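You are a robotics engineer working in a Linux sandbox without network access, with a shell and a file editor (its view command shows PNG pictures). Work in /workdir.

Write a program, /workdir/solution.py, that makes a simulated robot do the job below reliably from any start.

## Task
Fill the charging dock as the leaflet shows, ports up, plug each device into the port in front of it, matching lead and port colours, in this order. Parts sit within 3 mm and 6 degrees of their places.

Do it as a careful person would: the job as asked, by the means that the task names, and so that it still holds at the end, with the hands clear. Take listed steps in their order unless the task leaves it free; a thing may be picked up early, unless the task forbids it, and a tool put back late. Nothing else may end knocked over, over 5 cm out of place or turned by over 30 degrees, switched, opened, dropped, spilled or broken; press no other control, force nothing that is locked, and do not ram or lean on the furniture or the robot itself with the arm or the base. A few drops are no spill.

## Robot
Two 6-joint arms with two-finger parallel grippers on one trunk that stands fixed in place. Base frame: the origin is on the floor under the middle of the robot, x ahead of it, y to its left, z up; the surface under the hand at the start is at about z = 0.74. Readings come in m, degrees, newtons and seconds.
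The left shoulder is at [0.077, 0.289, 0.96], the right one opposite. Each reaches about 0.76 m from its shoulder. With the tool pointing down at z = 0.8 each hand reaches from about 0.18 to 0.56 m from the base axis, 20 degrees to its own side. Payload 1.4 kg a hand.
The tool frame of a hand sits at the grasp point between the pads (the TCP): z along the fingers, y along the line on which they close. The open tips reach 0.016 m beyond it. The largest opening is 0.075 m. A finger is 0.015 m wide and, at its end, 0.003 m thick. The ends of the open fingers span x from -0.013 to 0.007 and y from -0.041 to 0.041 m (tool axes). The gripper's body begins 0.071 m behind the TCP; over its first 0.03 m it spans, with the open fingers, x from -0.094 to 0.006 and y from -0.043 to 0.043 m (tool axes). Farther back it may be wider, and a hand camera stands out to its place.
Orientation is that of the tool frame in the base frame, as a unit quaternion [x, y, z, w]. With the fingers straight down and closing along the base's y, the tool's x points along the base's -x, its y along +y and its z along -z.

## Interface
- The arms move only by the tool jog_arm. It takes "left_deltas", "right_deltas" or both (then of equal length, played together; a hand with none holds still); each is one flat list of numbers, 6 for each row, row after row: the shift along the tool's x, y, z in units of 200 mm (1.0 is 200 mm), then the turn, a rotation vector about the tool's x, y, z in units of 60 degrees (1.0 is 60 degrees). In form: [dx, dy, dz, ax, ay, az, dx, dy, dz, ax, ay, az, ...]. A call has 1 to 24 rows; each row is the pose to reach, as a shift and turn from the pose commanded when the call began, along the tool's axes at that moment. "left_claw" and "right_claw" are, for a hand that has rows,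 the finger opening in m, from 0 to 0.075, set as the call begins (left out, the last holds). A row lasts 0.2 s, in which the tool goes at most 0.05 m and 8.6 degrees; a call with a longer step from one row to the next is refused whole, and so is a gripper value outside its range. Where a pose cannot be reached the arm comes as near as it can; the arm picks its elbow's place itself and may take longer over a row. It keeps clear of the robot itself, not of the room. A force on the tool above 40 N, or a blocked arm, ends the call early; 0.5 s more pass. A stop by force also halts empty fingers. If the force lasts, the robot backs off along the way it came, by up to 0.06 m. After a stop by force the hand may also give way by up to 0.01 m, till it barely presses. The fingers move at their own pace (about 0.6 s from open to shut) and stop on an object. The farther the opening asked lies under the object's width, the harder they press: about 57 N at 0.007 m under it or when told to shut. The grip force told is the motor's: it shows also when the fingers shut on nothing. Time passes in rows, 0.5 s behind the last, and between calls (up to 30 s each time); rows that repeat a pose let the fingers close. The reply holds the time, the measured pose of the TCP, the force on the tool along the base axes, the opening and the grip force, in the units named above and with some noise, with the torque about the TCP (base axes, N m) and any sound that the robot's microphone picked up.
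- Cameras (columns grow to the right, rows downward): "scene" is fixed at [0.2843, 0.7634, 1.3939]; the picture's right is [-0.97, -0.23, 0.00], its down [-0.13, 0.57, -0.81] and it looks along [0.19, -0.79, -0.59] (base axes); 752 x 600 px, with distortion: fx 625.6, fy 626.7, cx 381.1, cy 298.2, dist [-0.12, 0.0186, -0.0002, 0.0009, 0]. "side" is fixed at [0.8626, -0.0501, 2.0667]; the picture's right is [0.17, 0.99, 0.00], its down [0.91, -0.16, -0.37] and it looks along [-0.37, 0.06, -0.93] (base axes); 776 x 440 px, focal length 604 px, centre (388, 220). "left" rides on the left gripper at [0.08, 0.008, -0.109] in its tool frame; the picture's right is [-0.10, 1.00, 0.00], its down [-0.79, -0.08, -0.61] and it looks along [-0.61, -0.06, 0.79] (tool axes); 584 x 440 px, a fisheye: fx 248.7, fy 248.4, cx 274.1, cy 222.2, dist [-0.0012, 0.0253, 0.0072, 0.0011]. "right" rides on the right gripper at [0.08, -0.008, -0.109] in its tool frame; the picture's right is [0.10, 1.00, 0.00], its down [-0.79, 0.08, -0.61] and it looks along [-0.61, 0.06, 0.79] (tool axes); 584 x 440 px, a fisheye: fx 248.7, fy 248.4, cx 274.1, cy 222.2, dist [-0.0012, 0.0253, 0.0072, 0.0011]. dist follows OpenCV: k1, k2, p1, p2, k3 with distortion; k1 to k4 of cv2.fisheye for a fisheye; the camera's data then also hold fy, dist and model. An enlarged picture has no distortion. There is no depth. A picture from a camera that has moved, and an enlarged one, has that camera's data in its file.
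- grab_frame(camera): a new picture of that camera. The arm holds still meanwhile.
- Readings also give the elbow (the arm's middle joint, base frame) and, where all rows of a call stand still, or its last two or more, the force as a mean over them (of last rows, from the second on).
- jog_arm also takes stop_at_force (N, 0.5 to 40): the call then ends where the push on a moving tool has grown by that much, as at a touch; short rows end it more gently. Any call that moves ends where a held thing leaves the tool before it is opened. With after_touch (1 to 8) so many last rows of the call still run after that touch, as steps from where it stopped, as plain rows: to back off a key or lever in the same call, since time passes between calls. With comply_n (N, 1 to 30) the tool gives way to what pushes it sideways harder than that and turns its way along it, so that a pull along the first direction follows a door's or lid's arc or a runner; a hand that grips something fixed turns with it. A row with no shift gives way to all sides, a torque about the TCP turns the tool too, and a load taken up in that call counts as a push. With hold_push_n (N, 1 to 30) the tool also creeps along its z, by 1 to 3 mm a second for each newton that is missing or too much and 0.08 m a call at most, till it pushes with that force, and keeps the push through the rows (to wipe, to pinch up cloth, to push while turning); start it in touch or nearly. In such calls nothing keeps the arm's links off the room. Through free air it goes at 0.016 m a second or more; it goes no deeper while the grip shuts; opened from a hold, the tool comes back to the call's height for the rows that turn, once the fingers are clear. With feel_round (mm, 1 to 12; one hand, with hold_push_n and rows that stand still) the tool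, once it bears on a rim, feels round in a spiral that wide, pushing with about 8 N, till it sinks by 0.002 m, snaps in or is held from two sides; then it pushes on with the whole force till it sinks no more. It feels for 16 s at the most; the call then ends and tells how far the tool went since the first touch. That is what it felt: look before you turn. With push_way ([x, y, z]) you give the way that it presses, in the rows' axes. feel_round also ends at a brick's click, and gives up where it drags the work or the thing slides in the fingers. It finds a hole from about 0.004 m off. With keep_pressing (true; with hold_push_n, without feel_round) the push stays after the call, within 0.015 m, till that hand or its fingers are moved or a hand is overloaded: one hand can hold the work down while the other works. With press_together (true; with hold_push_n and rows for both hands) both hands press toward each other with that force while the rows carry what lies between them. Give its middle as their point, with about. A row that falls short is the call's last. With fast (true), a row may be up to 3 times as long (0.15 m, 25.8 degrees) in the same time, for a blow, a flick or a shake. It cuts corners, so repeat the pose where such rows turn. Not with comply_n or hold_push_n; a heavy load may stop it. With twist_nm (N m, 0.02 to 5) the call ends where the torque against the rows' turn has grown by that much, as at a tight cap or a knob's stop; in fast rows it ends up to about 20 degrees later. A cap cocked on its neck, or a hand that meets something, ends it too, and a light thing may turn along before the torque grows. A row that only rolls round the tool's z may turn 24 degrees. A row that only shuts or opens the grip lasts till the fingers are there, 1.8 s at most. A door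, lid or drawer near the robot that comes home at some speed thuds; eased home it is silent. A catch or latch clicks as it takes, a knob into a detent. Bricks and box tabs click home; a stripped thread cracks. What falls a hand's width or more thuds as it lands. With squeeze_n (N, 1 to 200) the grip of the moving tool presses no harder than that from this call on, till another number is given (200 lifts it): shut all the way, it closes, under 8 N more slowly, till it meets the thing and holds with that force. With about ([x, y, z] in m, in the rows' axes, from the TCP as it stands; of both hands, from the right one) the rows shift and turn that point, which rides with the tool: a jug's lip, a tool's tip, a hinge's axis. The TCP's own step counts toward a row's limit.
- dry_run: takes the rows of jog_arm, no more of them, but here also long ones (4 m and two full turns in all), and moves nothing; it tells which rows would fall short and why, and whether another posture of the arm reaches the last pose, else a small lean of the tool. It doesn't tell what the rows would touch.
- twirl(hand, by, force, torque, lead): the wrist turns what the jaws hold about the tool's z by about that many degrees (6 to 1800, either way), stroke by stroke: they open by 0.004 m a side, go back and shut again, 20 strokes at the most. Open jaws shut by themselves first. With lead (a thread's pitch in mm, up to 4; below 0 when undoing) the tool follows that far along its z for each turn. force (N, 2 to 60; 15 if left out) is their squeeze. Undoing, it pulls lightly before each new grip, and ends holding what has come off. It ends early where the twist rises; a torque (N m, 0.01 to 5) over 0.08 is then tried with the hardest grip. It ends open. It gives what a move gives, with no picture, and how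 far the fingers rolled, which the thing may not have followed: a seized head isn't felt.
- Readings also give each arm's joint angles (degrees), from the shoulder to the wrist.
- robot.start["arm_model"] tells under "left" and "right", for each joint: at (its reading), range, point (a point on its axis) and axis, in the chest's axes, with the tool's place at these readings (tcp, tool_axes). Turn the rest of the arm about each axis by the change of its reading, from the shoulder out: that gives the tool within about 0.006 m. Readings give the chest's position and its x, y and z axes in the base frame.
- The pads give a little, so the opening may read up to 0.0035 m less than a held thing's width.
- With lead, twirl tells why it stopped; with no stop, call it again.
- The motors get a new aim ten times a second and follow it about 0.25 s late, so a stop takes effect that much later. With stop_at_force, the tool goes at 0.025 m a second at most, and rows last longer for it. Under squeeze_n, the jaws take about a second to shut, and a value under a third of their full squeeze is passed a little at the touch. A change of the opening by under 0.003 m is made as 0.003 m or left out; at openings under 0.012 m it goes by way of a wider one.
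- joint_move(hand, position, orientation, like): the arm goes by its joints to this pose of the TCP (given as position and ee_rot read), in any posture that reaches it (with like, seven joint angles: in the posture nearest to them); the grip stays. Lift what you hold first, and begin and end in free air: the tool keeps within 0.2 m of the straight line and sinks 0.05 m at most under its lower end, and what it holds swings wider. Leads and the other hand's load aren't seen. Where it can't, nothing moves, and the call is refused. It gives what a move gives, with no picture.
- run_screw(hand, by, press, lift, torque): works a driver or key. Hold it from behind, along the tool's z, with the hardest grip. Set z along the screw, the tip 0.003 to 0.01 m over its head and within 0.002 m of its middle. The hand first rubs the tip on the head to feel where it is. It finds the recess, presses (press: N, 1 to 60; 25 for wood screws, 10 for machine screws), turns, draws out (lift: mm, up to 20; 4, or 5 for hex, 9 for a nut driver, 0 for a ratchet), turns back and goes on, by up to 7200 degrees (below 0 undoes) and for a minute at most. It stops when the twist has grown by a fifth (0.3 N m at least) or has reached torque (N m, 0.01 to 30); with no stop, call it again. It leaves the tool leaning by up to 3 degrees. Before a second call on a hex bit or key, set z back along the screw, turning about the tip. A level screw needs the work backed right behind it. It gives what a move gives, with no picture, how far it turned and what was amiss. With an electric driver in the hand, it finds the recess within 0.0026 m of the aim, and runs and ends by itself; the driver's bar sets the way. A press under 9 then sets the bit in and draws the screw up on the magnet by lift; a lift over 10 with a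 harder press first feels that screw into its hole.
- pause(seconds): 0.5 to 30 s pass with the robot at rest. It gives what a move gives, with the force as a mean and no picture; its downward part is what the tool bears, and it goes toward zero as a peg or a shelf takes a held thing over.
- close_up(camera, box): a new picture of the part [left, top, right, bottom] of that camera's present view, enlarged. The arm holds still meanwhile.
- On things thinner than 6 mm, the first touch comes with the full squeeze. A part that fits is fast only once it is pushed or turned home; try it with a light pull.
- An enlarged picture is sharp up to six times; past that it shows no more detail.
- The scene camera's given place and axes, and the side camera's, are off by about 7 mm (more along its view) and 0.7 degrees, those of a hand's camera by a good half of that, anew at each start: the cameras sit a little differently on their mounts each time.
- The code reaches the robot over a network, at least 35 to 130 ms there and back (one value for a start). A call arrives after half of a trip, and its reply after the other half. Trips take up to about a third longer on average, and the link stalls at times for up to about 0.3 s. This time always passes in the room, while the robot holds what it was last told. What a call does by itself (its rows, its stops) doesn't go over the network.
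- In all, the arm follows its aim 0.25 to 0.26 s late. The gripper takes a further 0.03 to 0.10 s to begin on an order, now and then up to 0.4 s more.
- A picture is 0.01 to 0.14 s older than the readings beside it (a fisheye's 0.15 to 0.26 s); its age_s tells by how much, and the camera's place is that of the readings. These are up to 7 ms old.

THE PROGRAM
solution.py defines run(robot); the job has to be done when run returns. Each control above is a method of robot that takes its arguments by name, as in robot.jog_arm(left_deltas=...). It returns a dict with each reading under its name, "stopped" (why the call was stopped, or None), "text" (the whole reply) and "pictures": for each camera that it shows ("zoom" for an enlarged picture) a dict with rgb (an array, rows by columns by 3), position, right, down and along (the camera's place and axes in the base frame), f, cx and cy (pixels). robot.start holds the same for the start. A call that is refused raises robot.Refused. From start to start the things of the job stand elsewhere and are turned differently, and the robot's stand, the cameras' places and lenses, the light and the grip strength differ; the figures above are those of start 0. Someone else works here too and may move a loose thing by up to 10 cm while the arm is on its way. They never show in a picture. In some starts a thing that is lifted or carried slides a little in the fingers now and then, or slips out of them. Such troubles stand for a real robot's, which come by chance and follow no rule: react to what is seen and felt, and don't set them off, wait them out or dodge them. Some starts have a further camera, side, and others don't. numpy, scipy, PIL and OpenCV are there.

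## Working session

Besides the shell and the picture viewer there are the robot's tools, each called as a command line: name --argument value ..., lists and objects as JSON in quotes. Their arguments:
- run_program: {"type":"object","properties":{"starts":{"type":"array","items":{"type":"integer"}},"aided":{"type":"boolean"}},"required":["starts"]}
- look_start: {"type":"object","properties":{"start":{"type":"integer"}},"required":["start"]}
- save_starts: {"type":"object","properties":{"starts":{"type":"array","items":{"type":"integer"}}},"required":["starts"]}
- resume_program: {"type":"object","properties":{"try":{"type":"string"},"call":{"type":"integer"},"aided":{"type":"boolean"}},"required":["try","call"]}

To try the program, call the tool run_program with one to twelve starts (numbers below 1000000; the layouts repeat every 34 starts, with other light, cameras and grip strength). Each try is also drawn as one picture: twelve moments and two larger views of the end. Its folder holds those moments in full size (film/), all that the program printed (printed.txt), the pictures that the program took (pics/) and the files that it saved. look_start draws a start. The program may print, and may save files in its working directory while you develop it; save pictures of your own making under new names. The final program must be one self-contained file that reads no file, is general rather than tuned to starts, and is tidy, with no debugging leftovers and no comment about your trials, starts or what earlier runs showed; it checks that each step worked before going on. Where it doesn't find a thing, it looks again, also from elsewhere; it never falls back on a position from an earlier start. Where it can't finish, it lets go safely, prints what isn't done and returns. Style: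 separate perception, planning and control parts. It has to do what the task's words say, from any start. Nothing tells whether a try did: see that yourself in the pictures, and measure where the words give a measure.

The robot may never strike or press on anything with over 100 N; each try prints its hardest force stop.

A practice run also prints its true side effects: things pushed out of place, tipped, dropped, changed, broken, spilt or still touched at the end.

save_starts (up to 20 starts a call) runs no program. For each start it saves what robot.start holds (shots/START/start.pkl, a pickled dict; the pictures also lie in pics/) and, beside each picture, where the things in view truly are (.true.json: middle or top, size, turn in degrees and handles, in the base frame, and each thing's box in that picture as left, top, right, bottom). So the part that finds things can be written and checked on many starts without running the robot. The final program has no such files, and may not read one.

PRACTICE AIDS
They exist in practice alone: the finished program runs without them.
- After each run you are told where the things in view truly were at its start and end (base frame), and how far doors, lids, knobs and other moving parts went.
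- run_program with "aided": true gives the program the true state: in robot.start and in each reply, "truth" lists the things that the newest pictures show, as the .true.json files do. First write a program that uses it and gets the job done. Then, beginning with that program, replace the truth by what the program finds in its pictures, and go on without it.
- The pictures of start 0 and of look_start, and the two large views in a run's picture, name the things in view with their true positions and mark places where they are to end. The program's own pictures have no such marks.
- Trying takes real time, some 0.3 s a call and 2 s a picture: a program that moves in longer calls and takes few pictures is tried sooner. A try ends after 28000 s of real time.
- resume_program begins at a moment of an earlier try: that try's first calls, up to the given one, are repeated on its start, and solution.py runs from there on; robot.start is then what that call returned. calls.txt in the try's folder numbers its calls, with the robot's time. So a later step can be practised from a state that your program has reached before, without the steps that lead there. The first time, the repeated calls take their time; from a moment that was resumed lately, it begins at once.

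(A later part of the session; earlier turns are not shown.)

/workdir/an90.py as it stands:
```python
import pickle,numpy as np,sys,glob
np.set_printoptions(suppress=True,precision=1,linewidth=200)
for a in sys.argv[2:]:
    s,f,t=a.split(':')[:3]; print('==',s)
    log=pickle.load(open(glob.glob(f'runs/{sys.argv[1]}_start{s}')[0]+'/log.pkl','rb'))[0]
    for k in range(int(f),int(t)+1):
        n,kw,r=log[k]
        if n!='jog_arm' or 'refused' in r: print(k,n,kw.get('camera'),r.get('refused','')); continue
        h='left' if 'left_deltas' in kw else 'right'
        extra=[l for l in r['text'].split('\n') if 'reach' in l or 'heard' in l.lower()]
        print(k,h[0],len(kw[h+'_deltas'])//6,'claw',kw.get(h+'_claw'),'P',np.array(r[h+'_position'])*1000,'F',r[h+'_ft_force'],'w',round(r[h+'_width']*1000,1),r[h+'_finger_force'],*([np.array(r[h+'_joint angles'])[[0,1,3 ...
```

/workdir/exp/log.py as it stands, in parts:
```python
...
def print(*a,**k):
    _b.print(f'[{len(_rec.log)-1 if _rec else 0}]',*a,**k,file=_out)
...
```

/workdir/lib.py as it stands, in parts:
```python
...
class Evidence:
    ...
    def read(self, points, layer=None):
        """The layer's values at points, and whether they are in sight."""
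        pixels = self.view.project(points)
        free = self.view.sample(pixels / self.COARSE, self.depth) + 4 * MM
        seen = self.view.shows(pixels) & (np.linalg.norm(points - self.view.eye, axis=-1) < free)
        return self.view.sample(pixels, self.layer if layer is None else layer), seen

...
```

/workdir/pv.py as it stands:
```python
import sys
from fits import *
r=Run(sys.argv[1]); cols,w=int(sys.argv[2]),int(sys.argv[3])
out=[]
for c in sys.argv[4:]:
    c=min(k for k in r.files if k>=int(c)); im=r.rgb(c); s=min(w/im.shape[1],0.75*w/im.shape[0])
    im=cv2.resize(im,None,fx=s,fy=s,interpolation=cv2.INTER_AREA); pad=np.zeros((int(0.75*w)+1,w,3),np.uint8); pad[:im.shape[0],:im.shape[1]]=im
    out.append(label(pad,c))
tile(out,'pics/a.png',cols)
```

```bash
cd /workdir && python3 an90.py 049 101:1300:1320 | cut -c1-220; python3 pv.py 049_start101 3 520 1296 1300 1320 1322 1324 1330 1340 1350 1360; cat src/58_places.py
```

```text
== 101
1300 close_up right 
1301 r 4 claw 0.013000000000000001 P [ 655.5 -230.   894.3] F [-6.7, -0.5, -0.9] w 13.4 0.1 
1302 r 8 claw None P [ 717.2 -313.4  786.7] F [0.5, 0.2, 0.3] w 13.4 0.1 
1303 r 4 claw None P [ 717.3 -313.5  769.1] F [-13.5, 1.4, 2.8] w 13.4 0.1 
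1304 r 3 claw None P [ 717.2 -312.9  765.1] F [-5.6, -0.1, 3.0] w 13.4 0.1 
1305 r 3 claw None P [ 717.8 -313.3  759.4] F [1.5, -0.2, 1.1] w 13.4 0.0 
1306 r 4 claw None P [ 717.8 -313.2  752.3] F [-3.8, 0.4, 2.2] w 13.4 0.0 
1307 r 3 claw None P [ 718.3 -313.1  751.3] F [-10.0, 0.3, 5.2] w 13.1 0.2 
1308 r 3 claw None P [ 718.2 -312.9  750.6] F [-13.6, 1.1, 8.9] w 13.1 0.0 
1309 r 4 claw 0.0017 P [ 725.9 -314.   754.5] F [-6.3, -0.4, 0.7] w 2.9 4.8 stopped in row 1 (right hand): the held thing left the tool; the comma
1310 r 5 claw None P [ 721.6 -314.2  755.5] F [-5.2, 1.0, 1.7] w 2.9 5.0 stopped in row 2 (right hand): the held thing left the tool; the comma
1311 r 7 claw None P [ 720.1 -314.3  757.5] F [-1.5, -0.2, 1.2] w 2.9 4.6 stopped in row 2 (right hand): the held thing left the tool; the comma
1312 r 21 claw None P [ 622.2 -308.8  970.7] F [-1.7, -0.7, -2.3] w 1.9 0.0 
1313 r 15 claw None P [ 404.4 -216.2  991.1] F [3.8, 1.1, 1.1] w 1.9 0.1 
1314 r 15 claw None P [ 214.7 -236.6  979.3] F [1.7, 0.1, 1.4] w 1.9 0.1 
1315 r 19 claw None P [ 261.9 -202.4  882.4] F [-3.0, -3.2, -1.1] w 1.9 0.0 
1316 r 19 claw None P [ 380.  -120.4  777.8] F [-3.4, -2.6, 1.9] w 1.9 0.0 
1317 r 4 claw 0.013000000000000001 P [ 379.9 -120.4  778. ] F [-0.9, -1.3, 0.4] w 13.1 0.1 
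1318 r 4 claw None P [ 380.5 -122.1  811.4] F [0.1, 0.5, -2.1] w 13.1 0.1 
1319 r 11 claw None P [ 256.6 -187.4  866.9] F [3.1, 0.5, -0.7] w 13.1 0.1 
1320 close_up right 


def table_places(part, stances, spots, yaws):
    """Places where a part rests on the table."""
    return [Place(frame, fee=1.0) for stance in stances for spot in spots for frame in resting(part.shape, stance, spot, yaws)]


def spots_near(scene, part, point, count):
    """The free spots, handy for the arms, that are nearest to a point and have room for a part."""
    spots = scene.free_spots(part, part.shape.size[0 if part.standing else 2] / 2 + 14 * MM)
    spots = spots[(spots[:, 0] > 0.24) & (spots[:, 0] < 0.56) & (np.abs(spots[:, 1]) < 0.46)]
    return spots[np.argsort(np.linalg.norm(spots[:, :2] - point, axis=1))[:2 * count:2]]


def meetings(lead, count):
    """Places in the air, near a lead's port, at which a plug can change hands: best with its tail toward the rest of the lead."""
    port = lead.port.frame[:3, 3]
    spot = port + 0.15 * unit(((0.3, 0, 0) - port) * (1, 1, 0))
    spot = np.array([max(spot[0], 0.32), spot[1], 0.93])
    homeward = unit((lead.waiting_spot if len(lead.loose_plugs) > 1 else port) - spot)
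    rotations = Rotation.random(count, random_state=0).as_matrix()
    return [Place(frame, fee=1.5 * max(-frame[:3, 2] @ homeward, 0) ** 2) for frame in pose(spot, rotations[rotations[:, 2, 2] > -0.3])]


def stopovers(scene, part, goals):
    """Places where a part can wait for another grip."""
    shape, places = part.shape, scene.room_in_rack(part.shape)
    if shape is DIVIDER:
        places += scene.empty(scene.slots)
    elif shape in DEVICES[1:]:
        places = table_places(part, STANDING, spots_near(scene, part, (0.34, 0), 45), np.arange(0, 180, 45.0))
    if not part.standing:
        places += table_places(part, LYING[shape is DIVIDER:], spots_near(scene, part, (0.34, 0), 40)[::4], np.arange(0, 360, 30.0))
    return [place for place in places if place not in goals]


def itinerary(scene, part, goals, relays, planners, obstacles):
    """A part's way to some goals, with up to `relays` changes of grip: a plug changes hands, anything else is set down."""
    if relays and part.shape.is_plug:
        return Passing(part, goals, meetings(scene.lead_of(part), 1500 if relays < 3 else 6000), relays, planners, obstacles)
    return Itinerary(part, goals, stopovers(scene, part, goals) if relays else [], relays, planners, obstacles)


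def aside_places(scene, part, points):
    """Places on the table where a device stands well away from some points."""
    spots = spots_near(scene, part, (0.34, 0.3), 200)
    away = np.linalg.norm(spots[:, None, :2] - np.array(points)[:, :2], axis=-1).min(1)
    return table_places(part, STANDING, spots[away > min(0.24, away.max() - 0.04)][:30], np.arange(0, 180, 45.0))


def lay_bys(scene, plug, grip):
    """Places to leave a held plug: best flat on the table by its lead's waiting spot, with its tail toward the port."""
    lead, places = scene.lead_of(plug), []
    stances = [*LYING, hand_rotation(0, 15) @ grip.tool[:3, :3].T]
    for place in table_places(plug, stances, spots_near(scene, plug, lead.lay_by[:2], 6), np.arange(0, 360, 30.0)):
        tail, tip = place.frame[:3, 2:].T
        fee = 2 * tail @ lead.outward + 3 * abs(tail[2]) + np.linalg.norm(tip - lead.lay_by) / 0.03
        places += [Place(shifted(place.frame, (plug.shape.tip * max(tail[2], 0) + drop * MM) * Z), fee=fee + drop / 4) for drop in (0, 10, 20)]
    return places


def cage(scene, plug, planners):
    """The hand, and its grip, whose open fingers get most easily to either side of a seated plug across the device; or None."""
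    plan = Itinerary(plug, [plug.place], [], 0, planners, scene.solids(plug))
    ways = [(hand, grip) for hand, grip in plan.ways if grip.width == plug.shape.size[1]]
    efforts = np.array([plan.efforts_at([Place(plug.frame, plug.depth)], *way, CAGE_PLAY)[0, 0] for way in ways])
    return ways[efforts.argmin()] if np.isfinite(efforts.min()) else None


def hoisting(lead, planner, tool):
    """Tool poses that lift a lead by its wide plug till it hangs free, and lower its other end onto the waiting spot."""
    yaws, tilts, _ = lattice(range(-180, 180, 15), range(0, 91, 10), [0]).T
    for spot, height in ((lead.port.frame[:3, 3] - 0.04 * X, 1.17), (lead.waiting_spot, 1.17), (lead.lay_by, 0.97)):
        tools = pose((max(spot[0], 0.27), spot[1], height), hand_rotation(yaws, tilts))
        tool = tools[np.argmin(apart(tool, tools)[1] + 30 * np.maximum(8 - planner.slack(tools), 0))]
        yield tool


def ways_to_lay(scene, lead, planner, load, tilt, splay):
    """Free ways to lay a hanging lead down toward its port, so that its plugs trail out to the waiting spot.

    The hand keeps its `tilt` if it can, and the angle `splay` that it had to the plugs when the lead still lay.
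    """
    paid_out, solids = np.arange(-0.035, load.hanging + 0.02, 8 * MM)[:, None], scene.solids(*lead.loose_plugs)
    options = np.array(list(itertools.product((0, 0.03, 0.06, 0.09), range(-75, 76, 25), (0, -20, 20, -40), (0, 1), (0.02, 0.05))))
    for inset, skew, lean, mirrored, low in options[np.argsort(np.abs(options) @ (60, 0.04, 0.05, 0.3, 20))]:
        rotation = hand_rotation(heading(lead.outward) + (splay if mirrored else -splay) + skew, tilt + lean)
        course = np.maximum(load.hanging - paid_out, low) * Z + (0.03 - inset - np.maximum(paid_out, 0)) * lead.outward
        tools = pose(lead.waiting_spot + course - rotation @ FINGERTIP.mean(0), rotation)
        if (planner.slack(tools[::-3]).min() > 3 and planner.slack(tools[0]) > 3
                and planner.clearance(tools[:1], solids, PINCH_OPENING, load)[0] > 5 * MM
                and planner.clearance(tools[::-3], solids, PINCH_OPENING).min() > 8 * MM):
            yield tools


def touching(spots, rotations):
    """Tool poses in which the lowest corner of the shut fingertips touches the table at some spots."""
    corners = np.vstack([FINGERTIP + 3 * MM * Y, FINGERTIP - 3 * MM * Y]) @ rotations.swapaxes(1, 2)
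    weights = corners[..., 2:] < corners[..., 2:].min(1, keepdims=True) + 0.1 * MM
    return pose(spots * (1, 1, 0) + TABLE_Z * Z - np.sum(weights * corners, 1) / weights.sum(1), rotations)


def tugs(scene, lead, planner, points, yaws):
    """Ways to take a lead by its cord and lay it down anew, the best first: pinch, lift, load and laying."""
    nearest, tether = lead.distance_to_tips(points), lead.tether()
    index, half_turn, tilt = lattice(range(len(points)), (0, 180), (-15, 0, 15, 30, 40, 45, 49)).astype(int).T
    tools = touching(points[index], hand_rotation(yaws[index] + half_turn, tilt))
    hanging = LEAD_LENGTH - nearest[index] - 0.015 if tether is None else nearest[index] + 0.01
    outward = (points[index] - planner.chain.root) * (1, 1, 0)
    handy = unit(outward) * np.clip(np.linalg.norm(outward, axis=1, keepdims=True), 0.24, 0.57)
    lifted = shifted(tools, handy - outward + (hanging[:, None] + 0.035) * Z)
    slack = np.minimum(planner.slack(tools), planner.slack(lifted))
    room = planner.clearance(shifted(tools, 6 * MM * Z), scene.solids(), PINCH_OPENING)
    splays = heading(lead.tips.mean(0) - points[index]) - yaws[index] - half_turn
    costs = (hanging + 0.02 * np.abs(np.cos(np.radians(splays))) if tether is None else np.abs(hanging - 0.08)) / 0.02
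    costs = np.where((slack > 3) & (room > 4 * MM), costs + np.abs(tilt) / 40 + 8 / np.maximum(slack, 1), np.inf)
    for k in np.argsort(costs)[:min(np.isfinite(costs).sum(), 12)]:
        load = replace(NO_LOAD, hanging=hanging[k], tether=tether, leash=LEAD_LENGTH - 0.05 - hanging[k])
        yield from ((tools[k], lifted[k], load, laying) for laying in ways_to_lay(scene, lead, planner, load, tilt[k], splays[k]))


def rakes(scene, lead, planner, points, yaws):
    """Strokes of the shut fingers that draw a far cord closer, the best first."""
    index, roll, tilt = lattice(range(len(points)), (0, -45, 45, -80, 80), (30, 40, 48, 55, 60)).astype(int).T
    outward = unit((points[index] - planner.chain.root) * (1, 1, 0))
    bearings = heading(outward)
    tools = touching(points[index] + 0.013 * outward, hand_rotation(bearings, tilt) @ turn(Z, roll))
    usable = (np.abs(wrap(yaws[index] - bearings, 180)) > 45) & (planner.slack(tools) > 3) & (points[index, 0] > 0.55)
    for k in np.argsort(tilt / 20 + np.abs(roll) / 90 - lead.distance_to_tips(points)[index] / 0.025):
        stroke = shifted(tools[k], -np.arange(0, 0.085, 0.005)[:, None] * outward[k])
        if usable[k] and planner.clearance(shifted(stroke, 6 * MM * Z), scene.solids(*scene.plugs), 0.0).min() > 4 * MM:
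            yield stroke
```

View /workdir/pics/a.png

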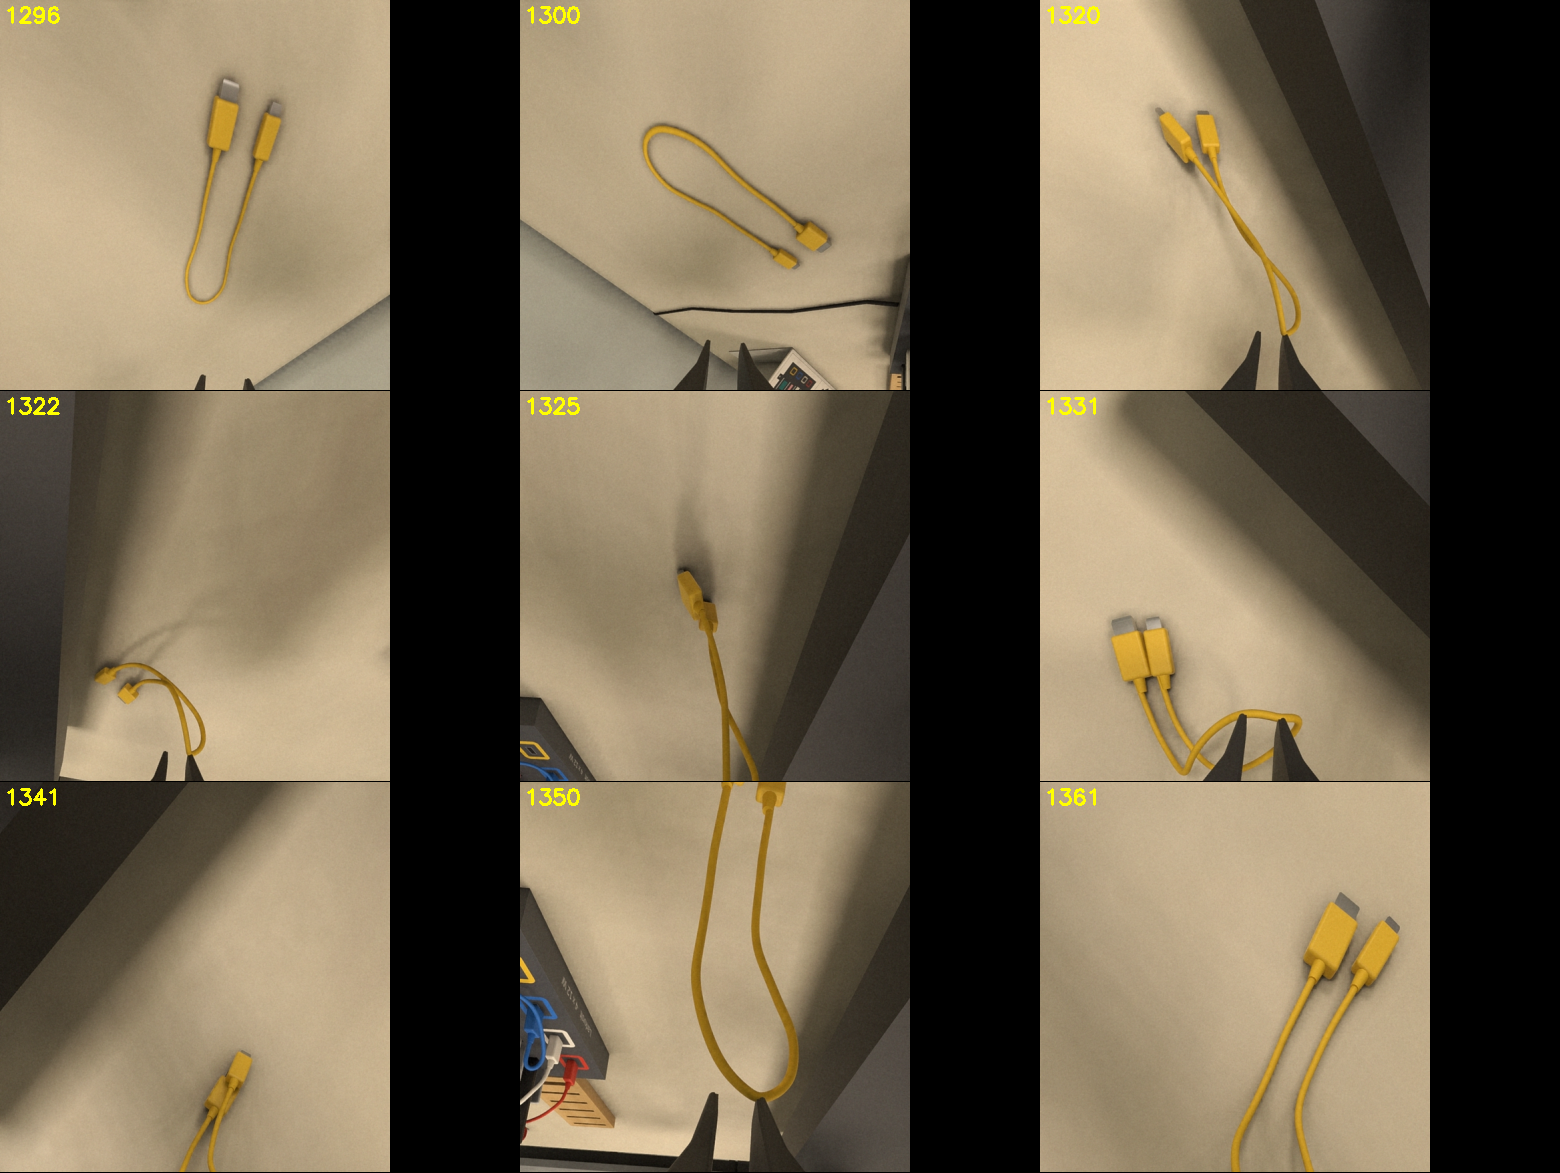

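```bash
cd /workdir && grep -n "PINCH\|CORD_RADIUS\|FINGERTIP\|^PAD" src/*.py | head -20; cat > an101.py <<'E'
import glob,re,sys
for pat in sys.argv[1:]:
  for d in sorted(glob.glob(f'runs/{pat}_start*')):
    try: L=open(d+'/out.txt').read().splitlines()
    except: continue
    for i,l in enumerate(L):
        if '] TUG' in l:
            n=re.findall(r'-?\d+\.?\d*',l)
            s=f"{d[5:]:13s} @{n[0]:5s} xy {float(n[2]):4.0f} {float(n[3]):4.0f} yaw {float(n[5]):4.0f} tilt {float(n[6]):3.0f} hang {float(n[8]):.2f} "
            for m in L[i+1:i+30]:
                if '] TUG' in m: break
                if 'touch ' in m: t=m.split('touch')[1].split()[0]
                if 'pinched' in m: s+=' p('+m.split('pinched')[1].strip()[:14]+')'
                if 'laid' in m: s+=' L('+m.split('laid')[1].strip()[:12]+')'; break
                if 'SETBACK' in m: s+=' SB '+m.split('SETBACK')[1][:30]; break
            print(s,'t',t)
E
python3 an101.py 036 048 049 | sed 's/000000*[0-9]//g; s/99999*[0-9]//g' | cut -c1-150
```

```text
src/10_parts.py:20:CORD_RADIUS, LEAD_LENGTH, LEASH = 1.75 * MM, 0.38, 0.26
src/38_leads.py:42:    grid, yaws = level_grid((low[0], high[0]), (low[1], high[1]), TABLE_Z + CORD_RADIUS, MM), np.arange(0, 180, 15.0)
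src/54_plan.py:7:PAD = np.array([0, 0, 8 * MM])
src/56_grip.py:7:FINGERTIP = np.array([(-5, 0, 15.5), (6, 0, 15.5)]) * MM
src/56_grip.py:11:PINCH_OPENING, PINCH_WIDTH = 13 * MM, 1.7 * MM
src/56_grip.py:62:                beyond = np.max((point + FINGERTIP @ rotation.T) @ forward) - np.abs(forward) @ shape.size / 2 + 1.2 * MM
src/58_places.py:89:        tools = pose(lead.waiting_spot + course - rotation @ FINGERTIP.mean(0), rotation)
src/58_places.py:91:                and planner.clearance(tools[:1], solids, PINCH_OPENING, load)[0] > 5 * MM
src/58_places.py:92:                and planner.clearance(tools[::-3], solids, PINCH_OPENING).min() > 8 * MM):
src/58_places.py:98:    corners = np.vstack([FINGERTIP + 3 * MM * Y, FINGERTIP - 3 * MM * Y]) @ rotations.swapaxes(1, 2)
src/58_places.py:113:    room = planner.clearance(shifted(tools, 6 * MM * Z), scene.solids(), PINCH_OPENING)
src/80_hands.py:108:            arm.set_fingers(PINCH_OPENING)
src/80_hands.py:404:        self.touch_down(arm, tool, PINCH_OPENING)
src/80_hands.py:405:        for goal, claw in (arm.aim, PINCH_WIDTH), (shifted(tool, 6 * MM * Z), None), (shifted(tool, 20 * MM * Z), None):
src/80_hands.py:426:            arm.set_fingers(PINCH_OPENING)
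036_start70   @395   xy  244 -248 yaw  -60 tilt   0 hang 0.18  p(2.5 24.7) L(2.5 24.3) t -5
036_start70   @575   xy  609 -303 yaw  -45 tilt -45 hang 0.18  p(0.7 57.5) L(0.0 45.8) t -5
036_start70   @1180  xy  648 -440 yaw   30 tilt -49 hang 0.22  p(2.3 21.5) L(2.5 22.2) t -5
036_start70   @1226  xy  380   23 yaw  -75 tilt -30 hang 0.22  p(3.0 21.2) L(3.0 21.3) t -5
036_start70   @1380  xy  429 -358 yaw  -15 tilt -15 hang 0.18  p(2.5 21.1) L(2.5 20.7) t -2
036_start70   @1524  xy  630 -342 yaw   15 tilt -40 hang 0.19  p(0.9 35.3) L(0.5 32.6) t -5
036_start71   @558   xy  588 -357 yaw    0 tilt -40 hang 0.20  p(1.9 23.0) L(2.2 23.4) t -2
036_start71   @702   xy  415 -424 yaw  -15 tilt -15 hang 0.18  p(2.2 22.7) L(2.4 23.8) t -2
036_start71   @845   xy  551 -468 yaw    0 tilt -40 hang 0.18  p(2.2 23.1) L(2.2 23.7) t -2
036_start72   @571   xy  228 -345 yaw  -75 tilt   0 hang 0.19  p(2.4 21.4) L(2.4 21.3) t -2
036_start72   @734   xy  626 -373 yaw  -15 tilt -40 hang 0.17  p(0.0 35.7) L(0.0 36.2) t -5
036_start72   @921   xy  571 -358 yaw   15 tilt -30 hang 0.18  p(2.2 24.4) L(2.2 22.0) t -5
036_start72   @1114  xy  525 -431 yaw  -15 tilt -30 hang 0.18  p(1.5 33.3) L(1.5 33.1) t -5
036_start72   @1147  xy  372 -223 yaw  120 tilt   0 hang 0.19  p(2.6 21.0) L(2.6 20.4) t -5
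036_start72   @1185  xy  383 -238 yaw -105 tilt   0 hang 0.19  p(2.2 23.8) L(2.4 21.8) t -5
036_start73   @603   xy  369 -566 yaw  -15 tilt -15 hang 0.18  p(2.1 23.3) L(2.1 22.8) t -5
036_start73   @749   xy  662 -602 yaw  -30 tilt -49 hang 0.18  p(0.0 38.9) L(0.0 38.3) t -14
036_start73   @913   xy  479 -456 yaw   30 tilt -30 hang 0.19  p(1.3 36.2) L(1.1 35.2) t -5
036_start73   @1053  xy  534 -611 yaw  -15 tilt -45 hang 0.18  p(0.0 38.0) L(0.0 38.3) t -5
036_start74   @361   xy  348 -611 yaw  -45 tilt -15 hang 0.18  p(2.6 21.1) L(2.3 20.0) t -5
036_start74   @501   xy  636 -511 yaw  -15 tilt -40 hang 0.18  p(2.0 19.0) L(1.7 16.9) t -5
036_start74   @653   xy  563 -512 yaw   15 tilt -45 hang 0.18  p(0.7 52.8) L(0.0 43.5) t -5
036_start74   @814   xy  523 -610 yaw  -75 tilt -45 hang 0.19  p(2.3 22.8) L(2.3 22.6) t -8
036_start74   @930   xy  359 -245 yaw   45 tilt -15 hang 0.20  p(2.3 29.8) L(2.0 28.2) t -2
036_start75   @420   xy  300 -468 yaw  -15 tilt   0 hang 0.18  p(2.4 21.2) L(2.4 21.5) t -5
036_start75   @569   xy  708 -489 yaw  -15 tilt -49 hang 0.18  p(2.4 16.0) L(2.4 16.0) t -8
036_start75   @699   xy  522 -516 yaw   15 tilt -30 hang 0.18  p(0.7 53.3) L(0.3 51.3) t -5
036_start75   @851   xy  591 -492 yaw   15 tilt -45 hang 0.18  p(1.0 50.0) L(0.7 48.5) t -5
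036_start76   @467   xy  298 -525 yaw  -30 tilt -15 hang 0.18  p(2.4 22.2) L(2.4 22.4) t -5
036_start76   @703   xy  675 -453 yaw    0 tilt -45 hang 0.18  p(0.0 36.5) L(0.0 36.6) t -5
036_start76   @1159  xy  634 -426 yaw   15 tilt -45 hang 0.18  p(0.5 53.7) L(0.0 42.5) t -5
036_start76   @1311  xy  571 -588 yaw    0 tilt -45 hang 0.18  p(0.0 39.4) L(0.0 39.0) t -5
036_start77   @452   xy  343 -410 yaw  -15 tilt   0 hang 0.18  p(2.6 24.3) L(2.6 23.7) t -5
036_start77   @617   xy  598 -480 yaw  -15 tilt -40 hang 0.17  p(2.2 27.1) L(1.9 26.0) t -5
036_start77   @818   xy  321 -463 yaw  -30 tilt   0 hang 0.18  p(2.6 21.4) L(2.6 21.8) t -5
036_start77   @963   xy  540 -545 yaw  -45 tilt -30 hang 0.19  p(2.1 22.6) L(2.2 22.4) t -5
036_start77   @997   xy  388 -250 yaw  120 tilt   0 hang 0.18  p(2.6 21.4) L(2.7 22.4) t -5
036_start78   @337   xy  424 -339 yaw   30 tilt -15 hang 0.18  p(2.7 22.4) L(2.7 22.5) t -5
036_start78   @480   xy  687 -336 yaw  -15 tilt -40 hang 0.18  p(0.4 59.8) L(0.0 48.1) t -5
036_start78   @628   xy  442 -372 yaw    0 tilt -15 hang 0.18  p(0.8 53.2) L(0.0 37.1) t -5
036_start78   @770   xy  567 -381 yaw   15 tilt -30 hang 0.18  p(0.0 41.9) L(0.0 41.6) t -5
036_start79   @374   xy  466 -389 yaw   15 tilt -15 hang 0.18  p(2.3 22.3) L(2.3 23.0) t -5
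036_start79   @530   xy  591 -293 yaw    0 tilt -40 hang 0.18  p(0.0 42.0) L(0.0 42.0) t -5
036_start79   @701   xy  470 -374 yaw    0 tilt -15 hang 0.19  p(2.1 22.1) L(2.1 22.1) t -5
036_start79   @840   xy  736 -316 yaw  -15 tilt -49 hang 0.19  p(0.8 46.7) L(0.8 45.7) t -5
036_start79   @876   xy  367 -124 yaw  135 tilt   0 hang 0.18  p(2.7 19.3) L(2.7 19.5) t -5
036_start80   @626   xy  272 -416 yaw  -15 tilt   0 hang 0.18  p(2.3 25.3) L(2.3 25.3) t -2
036_start81   @461   xy  322 -490 yaw    0 tilt -15 hang 0.18  p(2.5 27.7) L(2.2 27.2) t -5
036_start81   @632   xy  679 -371 yaw  -15 tilt -49 hang 0.18  p(2.5 18.7) L(2.5 19.2) t -8
036_start81   @809   xy  364 -421 yaw  -15 tilt -15 hang 0.18  p(2.5 22.9) L(2.5 23.3) t -2
036_start81   @973   xy  568 -386 yaw    0 tilt -40 hang 0.18  p(2.0 27.3) L(1.7 26.0) t -5
048_start82   @522   xy  408 -356 yaw   30 tilt -15 hang 0.19  p(3.1 10.3) L(2.8 8.0) t -5
048_start82   @666   xy  723 -485 yaw  -15 tilt -49 hang 0.18  p(2.8 7.1) L(2.8 8.0) t -5
048_start82   @816   xy  363 -468 yaw  -30 tilt -15 hang 0.18  p(3.4 8.4) L(3.1 7.0) t -5
048_start82   @1031  xy  670 -385 yaw   30 tilt -45 hang 0.18  p(2.8 6.9) L(3.1 7.9) t -5
048_start82   @1257  xy  372 -201 yaw  -30 tilt -15 hang 0.20  p(3.4 9.0) L(3.1 7.3) t -5
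048_start84   @596   xy  485 -421 yaw   30 tilt -30 hang 0.18  SB  the right arm was stopped: st t -5
048_start84   @994   xy  550 -379 yaw    0 tilt -30 hang 0.19  p(3.4 7.9) L(3.1 7.4) t -5
048_start84   @1189  xy  329 -308 yaw  -60 tilt   0 hang 0.18  p(3.6 10.3) L(3.1 7.8) t -5
048_start84   @1332  xy  641 -463 yaw    0 tilt -45 hang 0.18  p(3.1 5.4) L(3.1 5.2) t -5
048_start84   @1365  xy  374 -184 yaw  -30 tilt -15 hang 0.19  p(3.4 7.6) L(3.1 6.0) t -5
048_start84   @1518  xy  388  -67 yaw   30 tilt -40 hang 0.22  p(2.9 5.3) L(2.9 5.3) t -2
048_start85   @642   xy  334 -373 yaw  -15 tilt   0 hang 0.18  SB  the right arm was stopped: st t -5
048_start85   @741   xy  588 -186 yaw   45 tilt -30 hang 0.15  p(2.0 0.3) SB  the fingers missed the red le t -5
048_start85   @1011  xy  638 -408 yaw  -15 tilt -40 hang 0.19  p(2.9 4.9) L(2.9 4.6) t -5
048_start85   @1169  xy  385 -183 yaw  135 tilt  15 hang 0.21  p(3.1 8.7) L(3.1 8.3) t -5
048_start85   @1404  xy  433 -329 yaw  -45 tilt -15 hang 0.18  p(3.1 10.3) L(3.1 10.7) t -5
048_start85   @1516  xy  417 -377 yaw   15 tilt -15 hang 0.22  p(3.2 9.2) L(3.1 8.3) t -5
048_start85   @1673  xy  315 -320 yaw   60 tilt -15 hang 0.24  p(3.2 7.5) L(3.2 7.4) t -5
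048_start86   @418   xy  332 -349 yaw   15 tilt -15 hang 0.18  SB  the right arm was stopped: st t -2
048_start86   @761   xy  596 -314 yaw  -30 tilt -40 hang 0.18  p(3.0 7.5) L(3.0 7.5) t -8
048_start86   @911   xy  366 -303 yaw    0 tilt -15 hang 0.20  p(3.5 9.7) L(3.0 7.9) t -5
048_start86   @1062  xy  564 -283 yaw   15 tilt -30 hang 0.19  p(3.0 6.7) L(3.0 6.0) t -5
048_start86   @1098  xy  368 -113 yaw  -30 tilt -30 hang 0.19  p(3.0 7.1) L(2.8 6.9) t -2
048_start86   @1328  xy  523 -281 yaw  -30 tilt -40 hang 0.24  p(3.2 6.5) SB  the right arm was stopped: st t -2
048_start86   @1409  xy  383 -228 yaw   75 tilt -40 hang 0.24  p(3.2 5.4) L(3.2 5.2) t -2
048_start88   @360   xy  249 -304 yaw   60 tilt -15 hang 0.21  p(3.2 11.3) L(2.9 9.4) t -2
048_start88   @395   xy  372  -22 yaw   15 tilt -40 hang 0.21  p(2.9 5.7) L(3.0 6.5) t -2
048_start88   @580   xy  649 -302 yaw    0 tilt -40 hang 0.18  p(3.0 6.0) L(3.1 7.0) t -5
048_start88   @728   xy  430 -419 yaw  -15 tilt -15 hang 0.18  p(3.3 7.8) L(3.1 6.6) t -5
048_start88   @871   xy  590 -350 yaw    0 tilt -40 hang 0.18  p(3.0 5.3) L(3.0 5.8) t -5
048_start89   @435   xy  383 -413 yaw   15 tilt -15 hang 0.18  p(2.9 10.3) L(2.9 10.2) t -2
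048_start89   @574   xy  613 -372 yaw  -15 tilt -40 hang 0.18  p(2.9 5.1) L(2.9 5.5) t -5
048_start89   @746   xy  473 -273 yaw    0 tilt -30 hang 0.24  p(3.2 6.2) L(3.2 7.4) t -2
048_start89   @902   xy  522 -371 yaw   15 tilt -30 hang 0.18  p(3.2 6.7) L(3.2 7.2) t -2
048_start90   @406   xy  226 -484 yaw  -75 tilt   0 hang 0.18  p(3.2 9.3) L(3.2 9.0) t -2
048_start90   @584   xy  427 -318 yaw  -90 tilt   0 hang 0.16  p(1.9 0.0) SB  the fingers missed the white  t 1
048_start90   @619   xy  503 -381 yaw  -45 tilt -30 hang 0.19  SB  the right arm was stopped: st t -5
048_start90   @942   xy  443 -509 yaw   15 tilt -15 hang 0.18  p(2.9 9.3) L(3.0 9.4) t -5
048_start90   @1080  xy  549 -456 yaw  -15 tilt -30 hang 0.18  SB  the right arm was stopped: st t -5
048_start90   @1461  xy  588 -548 yaw   15 tilt -45 hang 0.19  p(3.0 8.0) L(3.0 8.2) t -5
048_start90   @1495  xy  373 -134 yaw  135 tilt   0 hang 0.18  SB  the right arm was stopped: st t -5
048_start91   @399   xy  328 -456 yaw   75 tilt   0 hang 0.20  p(3.0 10.1) L(3.0 9.9) t -5
048_start91   @445   xy  336 -189 yaw  -75 tilt   0 hang 0.21  SB  the right arm was stopped: st t -2
048_start91   @623   xy  336 -235 yaw  135 tilt  15 hang 0.23  p(2.5 2.1) SB  the fingers missed the red le t -2
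048_start91   @863   xy  545 -469 yaw  -30 tilt -30 hang 0.18  p(3.0 6.7) L(3.0 6.3) t -5
048_start91   @1004  xy  449 -463 yaw  -15 tilt -15 hang 0.18  p(3.4 7.9) L(3.2 6.7) t -5
048_start91   @1192  xy  732 -364 yaw    0 tilt -49 hang 0.18  p(3.0 6.2) L(3.0 6.5) t -5
048_start91   @1224  xy  375 -225 yaw  120 tilt   0 hang 0.18  p(3.4 8.2) L(3.2 6.9) t -5
048_start92   @393   xy  348 -308 yaw  -15 tilt -15 hang 0.18  p(3.3 10.0) L(3.0 9.2) t -2
048_start92   @560   xy  704 -306 yaw  -15 tilt -49 hang 0.18  p(3.0 7.2) L(3.0 7.5) t -5
048_start92   @709   xy  509 -374 yaw   15 tilt -30 hang 0.18  p(3.0 7.6) L(3.0 7.5) t -2
048_start92   @850   xy  634 -314 yaw   15 tilt -49 hang 0.18  p(3.0 7.7) L(3.0 8.7) t -5
048_start93   @394   xy  306 -438 yaw  -15 tilt   0 hang 0.18  p(2.9 10.3) L(2.9 10.7) t -2
048_start93   @540   xy  696 -391 yaw    0 tilt -45 hang 0.18  p(2.8 6.7) L(2.8 6.2) t -8
048_start93   @701   xy  520 -350 yaw  -15 tilt -30 hang 0.18  SB  the right arm was stopped: st t -2
048_start93   @1162  xy  456 -399 yaw  -15 tilt -15 hang 0.18  p(3.2 7.4) L(3.1 6.2) t -2
048_start93   @1347  xy  322 -147 yaw   90 tilt -15 hang 0.20  SB  the right arm was stopped: st t -2
049_start100  @576   xy  429 -396 yaw   15 tilt -15 hang 0.18  p(3.1 12.4) p(2.8 11.5) p(2.8 11.3) L(2.8 11.1) t -5
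049_start100  @731   xy  672 -448 yaw  -30 tilt -45 hang 0.18  p(2.0 0.0) p(2.0 0.3) p(2.2 8.9) L(2.5 9.4) t -5
049_start100  @764   xy  360 -121 yaw  -30 tilt -15 hang 0.19  p(3.1 12.5) p(3.1 11.8) p(3.1 12.7) L(3.1 12.0) t -5
049_start100  @923   xy  524 -436 yaw  -15 tilt -30 hang 0.18  p(2.8 3.9) p(2.5 6.0) p(2.8 6.6) L(2.8 6.2) t -2
049_start100  @1098  xy  612 -384 yaw    0 tilt -40 hang 0.18  p(2.0 0.1) p(2.0 0.1) p(0.0 43.6) L(2.0 0.1) t -8
049_start101  @486   xy  235 -251 yaw  -45 tilt  15 hang 0.18  p(3.2 8.3) p(3.2 7.9) p(3.2 8.4) L(2.9 7.9) t -5
049_start101  @624   xy  639 -308 yaw   15 tilt -40 hang 0.18  p(2.9 6.6) p(2.9 6.8) p(2.9 7.2) L(2.9 6.3) t -5
049_start101  @767   xy  462 -449 yaw  -15 tilt -15 hang 0.18  p(3.2 8.2) p(1.0 56.0) p(3.2 7.9) L(3.2 8.4) t -5
049_start101  @1300  xy  719 -335 yaw   15 tilt -49 hang 0.19  p(2.9 4.8) p(2.9 5.0) p(2.9 4.6) L(1.9 0.0) t -5
049_start102  @376   xy  237 -335 yaw   60 tilt   0 hang 0.22  p(3.1 12.6) p(2.9 12.3) p(2.9 11.9) L(2.9 11.7) t -2
049_start102  @592   xy  592 -319 yaw  -15 tilt -40 hang 0.18  p(2.9 5.3) p(2.9 4.7) p(2.9 4.8) L(3.1 5.4) t -5
049_start102  @772   xy  317 -343 yaw  -15 tilt   0 hang 0.18  p(3.2 5.3) p(3.1 8.7) p(3.1 9.2) L(3.1 8.4) t -5
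049_start102  @925   xy  493 -440 yaw    0 tilt -15 hang 0.18  p(3.2 7.6) p(3.2 7.2) p(3.2 6.7) L(3.1 7.0) t -5
049_start103  @373   xy  303 -274 yaw  -30 tilt   0 hang 0.18  p(3.2 9.3) p(3.2 8.9) p(3.2 8.7) L(3.2 8.9) t -2
049_start103  @520   xy  591 -320 yaw  -30 tilt -30 hang 0.18  p(2.0 0.1) p(2.0 0.1) p(2.0 0.1) SB  the fingers missed the white  t -5
049_start103  @553   xy  543 -263 yaw  120 tilt  15 hang 0.18  p(3.2 8.7) p(3.2 8.1) p(3.2 8.5) L(3.2 8.2) t -8
049_start103  @737   xy  531 -307 yaw  -15 tilt -30 hang 0.19  p(2.8 8.4) p(2.8 8.8) p(2.8 8.8) L(2.8 9.2) t -5
049_start103  @888   xy  482 -363 yaw  -15 tilt -15 hang 0.18  p(3.2 5.0) p(3.2 6.8) p(3.2 10.7) L(3.2 10.7) t -5
049_start104  @503   xy  258 -272 yaw  -60 tilt   0 hang 0.18  p(3.2 10.2) p(3.0 9.0) p(3.0 9.5) L(3.0 8.8) t -2
049_start104  @731   xy  566 -336 yaw  -30 tilt -30 hang 0.18  p(3.0 5.3) p(1.4 5.5) p(2.1 0.0) SB  the fingers missed the white  t -5
049_start104  @854   xy  498 -329 yaw  -30 tilt -15 hang 0.18  p(3.0 11.7) p(3.0 12.6) p(3.0 11.9) L(3.0 12.0) t -5
049_start104  @990   xy  455 -385 yaw  -15 tilt -15 hang 0.18  p(2.1 0.0) p(2.8 5.8) p(2.8 6.6) L(2.8 6.0) t -5
049_start105  @569   xy  608 -353 yaw   15 tilt -40 hang 0.20  p(3.0 7.3) p(3.0 7.6) p(3.0 7.3) L(3.0 7.8) t -2
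049_start105  @603   xy  380  -40 yaw  -15 tilt -40 hang 0.21  p(3.0 6.2) p(3.0 6.0) p(3.0 6.4) L(3.0 6.0) t -2
049_start105  @636   xy  382  -31 yaw    0 tilt -30 hang 0.21  p(3.0 10.2) p(3.0 9.4) p(3.0 9.7) L(3.0 8.9) t -2
049_start105  @821   xy  426 -422 yaw  -30 tilt -15 hang 0.18  p(3.0 11.2) p(3.0 12.1) p(3.0 11.4) L(3.0 11.7) t -5
049_start105  @960   xy  566 -466 yaw    0 tilt -40 hang 0.18  p(3.0 7.6) p(3.0 8.1) p(3.0 8.0) L(3.0 7.0) t -2
049_start94   @464   xy  391 -423 yaw    0 tilt -15 hang 0.18  p(2.8 11.4) p(2.8 11.0) p(2.8 11.1) L(2.8 10.5) t -5
049_start94   @639   xy  718 -492 yaw  -15 tilt -49 hang 0.18  p(0.0 45.8) p(2.5 8.5) p(2.5 8.3) L(2.5 8.9) t -5
049_start94   @682   xy  376 -108 yaw   45 tilt -15 hang 0.21  p(3.1 11.7) p(2.8 11.3) p(2.8 11.5) L(2.8 11.9) t -5
049_start94   @860   xy  524 -369 yaw  -15 tilt -30 hang 0.21  p(2.0 0.0) p(2.0 0.0) p(2.0 0.2) SB  the fingers missed the blue l t -2
049_start94   @895   xy  523 -372 yaw  -60 tilt -30 hang 0.21  p(2.8 12.2) p(2.8 11.8) p(2.8 11.8) L(2.8 11.5) t -5
049_start94   @1058  xy  532 -530 yaw  -15 tilt -40 hang 0.18  p(1.7 0.1) p(2.0 0.0) p(2.0 0.2) SB  the fingers missed the yellow t -5
049_start95   @546   xy  277 -351 yaw   45 tilt   0 hang 0.20  p(3.1 11.6) p(3.1 11.5) p(3.1 11.1) L(3.1 10.6) t -2
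049_start95   @717   xy  761 -398 yaw  -15 tilt -49 hang 0.18  p(2.7 8.9) p(2.7 8.8) p(2.7 8.4) L(2.7 8.1) t -2
049_start95   @873   xy  620 -369 yaw    0 tilt -40 hang 0.18  p(2.0 0.0) p(3.1 2.6) p(2.4 9.2) L(2.4 9.7) t -5
049_start95   @908   xy  402 -106 yaw  -15 tilt -30 hang 0.20  p(3.1 11.5) p(3.1 11.4) p(3.1 11.0) L(3.1 11.6) t -2
049_start95   @1126  xy  659 -438 yaw  -15 tilt -40 hang 0.18  p(2.0 0.1) p(2.0 0.1) p(1.4 19.3) SB  the right arm was stopped: st t -5
049_start95   @1191  xy  657 -441 yaw  -15 tilt -40 hang 0.18  p(2.4 8.6) p(2.4 9.3) p(2.4 8.5) L(2.4 9.2) t -5
049_start95   @1224  xy  395 -166 yaw   15 tilt -30 hang 0.20  p(2.7 11.9) p(2.7 11.8) p(2.7 12.2) L(2.7 12.0) t -2
049_start95   @1363  xy  441 -229 yaw  -30 tilt   0 hang 0.08  p(3.4 1.3) p(3.1 13.3) p(3.1 13.0) SB  the right arm was stopped: st t -5
049_start96   @1113  xy  395 -437 yaw  -15 tilt -15 hang 0.18  p(2.9 9.6) p(2.9 10.4) p(2.9 9.6) L(2.9 10.4) t -5
049_start96   @1293  xy  703 -442 yaw  -15 tilt -49 hang 0.18  p(2.0 0.1) p(2.9 6.6) p(2.6 6.4) L(2.9 6.2) t -5
049_start96   @1441  xy  607 -471 yaw   15 tilt -45 hang 0.18  p(2.9 7.2) p(2.9 6.9) p(2.9 6.9) L(2.9 7.1) t -5
049_start96   @1656  xy  529 -412 yaw  -30 tilt -30 hang 0.19  p(2.9 7.8) p(2.9 8.0) p(2.9 7.4) L(2.9 8.2) t -5
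049_start97   @420   xy  413 -453 yaw   15 tilt -15 hang 0.18  p(3.2 11.2) p(2.9 10.3) p(2.9 10.0) L(2.9 9.9) t -5
049_start97   @571   xy  678 -392 yaw   15 tilt -45 hang 0.18  p(2.5 8.0) p(2.5 7.9) p(2.5 7.8) L(2.7 8.3) t -5
049_start97   @719   xy  547 -416 yaw    0 tilt -30 hang 0.19  p(3.2 6.4) p(3.2 7.2) p(2.9 9.5) L(2.9 9.7) t -5
049_start97   @879   xy  519 -488 yaw    0 tilt -30 hang 0.18  p(2.9 4.6) p(2.9 5.0) p(2.5 9.0) L(2.5 8.8) t -5
049_start98   @407   xy  386 -301 yaw   30 tilt -15 hang 0.18  p(3.2 9.4) p(3.2 8.9) p(3.2 8.9) L(3.2 8.5) t -5
049_start98   @600   xy  573 -349 yaw  -15 tilt -40 hang 0.18  p(2.9 6.4) p(2.9 6.2) p(2.9 6.0) L(2.9 6.6) t -5
049_start98   @768   xy  418 -378 yaw  -30 tilt -15 hang 0.18  p(3.5 7.4) p(3.2 6.9) p(3.2 6.3) L(3.2 6.4) t -5
049_start98   @915   xy  485 -322 yaw  -15 tilt -30 hang 0.19  p(2.9 6.4) p(2.9 5.9) p(2.9 5.6) L(2.9 6.7) t -5
049_start99   @931   xy  279 -466 yaw  -30 tilt   0 hang 0.18  p(3.2 11.6) p(3.1 10.4) p(3.1 10.6) L(3.1 9.8) t -5
049_start99   @1105  xy  655 -447 yaw  -30 tilt -40 hang 0.18  p(3.0 9.2) p(3.0 8.5) p(3.0 8.8) L(3.0 8.6) t -8
049_start99   @1263  xy  521 -558 yaw   15 tilt -40 hang 0.18  p(2.8 6.1) p(2.9 6.9) p(2.9 6.7) L(2.8 6.6) t -5
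049_start99   @1440  xy  616 -476 yaw    0 tilt -40 hang 0.18  p(3.1 7.9) p(3.1 7.6) p(3.1 7.3) L(3.1 7.5) t -5
```

```bash
cd /workdir && cat res.py; cat exp/t_one.py; cat exp/log.py; ls -t exp | head -8; ls runs | tail -30 | tr '\n' ' '
```

```text
"""res.py RUN INDEX [script]: builds solution.py to go on from the last snapshot at or before my log index; prints the call to resume at."""
import sys,glob,pickle,os,re
run,idx=sys.argv[1],int(sys.argv[2]); d=glob.glob(f'/workdir/runs/{run}')[0]
sn=pickle.load(open(d+'/snaps.pkl','rb')); k=max(c for c in sn if c<=idx)
m=re.search(r'^_BASE=(\d+)',open(d+'/solution.py').read(),re.M); base=int(m[1]) if m else 0
script=open(sys.argv[3]).read() if len(sys.argv)>3 else 'def go(job,robot): job.do()\n'
open('/workdir/exp/_resume.py','w').write(open('/workdir/exp/snap.py').read()+f'\n_BASE={base+k}\n_STATE={sn[k]!r}\n'+script+'''
def run(robot):
    job=load_job(_STATE,robot,globals())
    for a in job.arms:
        if not hasattr(a,'angles'): a.angles=np.array(robot.start.get(a.name+'_joint angles',[90]*7))[JOINTS]
        if not isinstance(a.load,Load): a.load=Load(a.load)
        if not hasattr(a,'partner'): a.partner,a.snapped=job.arms[a is job.arms[0]],False
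        if not hasattr(a,'heard'):
            a.heard=set()
            for p in job.scene.plugs: p.snapped=bool(p.depth)
            for l in job.scene.leads:
                if l.handled: l.haunt=l.port.frame[:3,3]*(1,1,0)+(-0.1,-0.1,TABLE_Z)
    if job.scene.bare.shape!=job.scene.cells.shape[:2]: job.scene.bare=np.zeros(job.scene.cells.shape[:2],bool)
    job.began=time.monotonic(); go(job,robot)
''')
os.system('python3 /workdir/build.py /workdir/exp/_resume.py /workdir/exp/log.py'); print(os.path.basename(d),'index',k,'call',base+k, 'snaps',sorted(sn))
def go(job,robot):
    lead=next(l for l in job.scene.leads if l.open_ends)
    plug,goal=lead.open_ends[0]
    job.advance([plug],[goal])
    SNAP(job)
import pickle as _pk, io as _io, zlib as _zl, base64 as _b64
def _shapes(g): return {s.name:s for s in (g['DIVIDER'],g['RACK'],*g['DEVICES'],*g['WIDE_PLUGS'],*g['NARROW_PLUGS'])}
def dump_job(job,g):
    class P(_pk.Pickler):
        def persistent_id(s,o):
            n=type(o).__name__
            if n=='_Rec': return ('robot',)
            if n=='Shape': return ('shape',o.name)
            if isinstance(o,type) and g.get(o.__name__) is o: return ('class',o.__name__)
            if o is job.scene.cells: return ('cells',)
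            if n=='ndarray' and o.ndim==3 and o.size>300000: return ('zeros',o.shape,o.dtype.str)
            if n=='Generator': return ('rng',)
    f=_io.BytesIO(); P(f,2).dump(job); return _b64.b85encode(_zl.compress(f.getvalue(),9)).decode()
def load_job(text,robot,g):
    class Un(_pk.Unpickler):
        def persistent_load(s,p):
            if p[0]=='robot': return robot
            if p[0]=='shape': return _shapes(g)[p[1]]
            if p[0]=='class': return g[p[1]]
            if p[0]=='cells': return g['Scene']().cells
            if p[0]=='rng': return np.random.default_rng(1)
            return np.zeros(p[1],p[2])
    return Un(_io.BytesIO(_zl.decompress(_b64.b85decode(text)))).load()
import pickle as _pk, builtins as _b, io as _io, traceback as _tb, time as _tm
class _Rec:
    def __init__(s, robot):
        s._r=robot; s.start=robot.start; s.Refused=robot.Refused; s.log=[('start',{},s._strip(robot.start))]
    def _strip(s,r):
        d={k:v for k,v in r.items() if k!='pictures'}
        d['pictures']={k:{a:b for a,b in v.items() if a!='rgb'} for k,v in r.get('pictures',{}).items()}
        return d
    def __getattr__(s,name):
        if name.startswith('_'): raise AttributeError(name)
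        f=getattr(s._r,name)
        def call(**kw):
            if _tm.time()-_T0>_LIMIT: raise KeyboardInterrupt
            try: r=f(**kw)
            except s.Refused as e:
                s.log.append((name,kw,{'refused':str(e)})); raise
            s.log.append((name,kw,s._strip(r))); return r
        return call
_run=run
_out=_io.StringIO()
_rec=None
def print(*a,**k):
    _b.print(f'[{len(_rec.log)-1 if _rec else 0}]',*a,**k,file=_out)
NOTES=[]
_VIEWS={}
_vinit=View.__init__
def _vi(self,picture,table=None):
    _vinit(self,picture,table); self.call=len(_rec.log)-1
    if self.call:
        for k,v in _VIEWS.items():
            if not isinstance(v,tuple) and k<self.call-60: _VIEWS[k]=_vpack(v)
        _VIEWS[self.call]=self
def _vpack(v): return (v.frame,v.table,[(s.corners,s.normals,s.offsets) for s in v.blockers])
View.__init__=_vi
_SNAPS={}
def SNAP(job): _SNAPS[len(_rec.log)-1]=dump_job(job,globals())
def _snapped(f):
    def g(self,*a,**k):
        if _rec and len(_rec.log)-1 not in _SNAPS: SNAP(self)
        return f(self,*a,**k)
    return g
for _n in ('advance','connect','set_off','rearrange'):
    if hasattr(Job,_n): setattr(Job,_n,_snapped(getattr(Job,_n)))
U=np.r_[[1000]*3,[57.3]*3]
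_T0=_tm.time(); _LIMIT=6600
_work=Job.work
def _w(self):
    try: _work(self)
    except Setback: raise
    except Exception:
        _tb.print_exc(file=_out); raise Setback('BUG')
Job.work=_w
def run(robot):
    global _rec,_T0
    _T0=_tm.time()
    np.set_printoptions(linewidth=200,suppress=True,precision=2)
    _rec=_Rec(robot); t0=_tm.time()
    try: _run(_rec)
    except BaseException:
        _tb.print_exc(limit=-3,file=_out)
    finally:
        print('real',int(_tm.time()-t0),'cpu',int(_tm.process_time()))
        _pk.dump((_rec.log,NOTES,{k:v if isinstance(v,tuple) else _vpack(v) for k,v in _VIEWS.items()}),open('log.pkl','wb'))
        _pk.dump(_SNAPS,open('snaps.pkl','wb'))
        open('out.txt','w').write(_out.getvalue())
        _b.print(_out.getvalue()[-250:])
_resume.py
t_one.py
t_elbow.py
t_lead.py
t_pinch.py
log.py
t1.py
go_press.py
042_start80 043_start80 044_start80 045_start80 046_start80 047_start76 048_start82 048_start83 048_start84 048_start85 048_start86 048_start87 048_start88 048_start89 048_start90 048_start91 048_start92 048_start93 049_start100 049_start101 049_start102 049_start103 049_start104 049_start105 049_start94 049_start95 049_start96 049_start97 049_start98 049_start99 
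```

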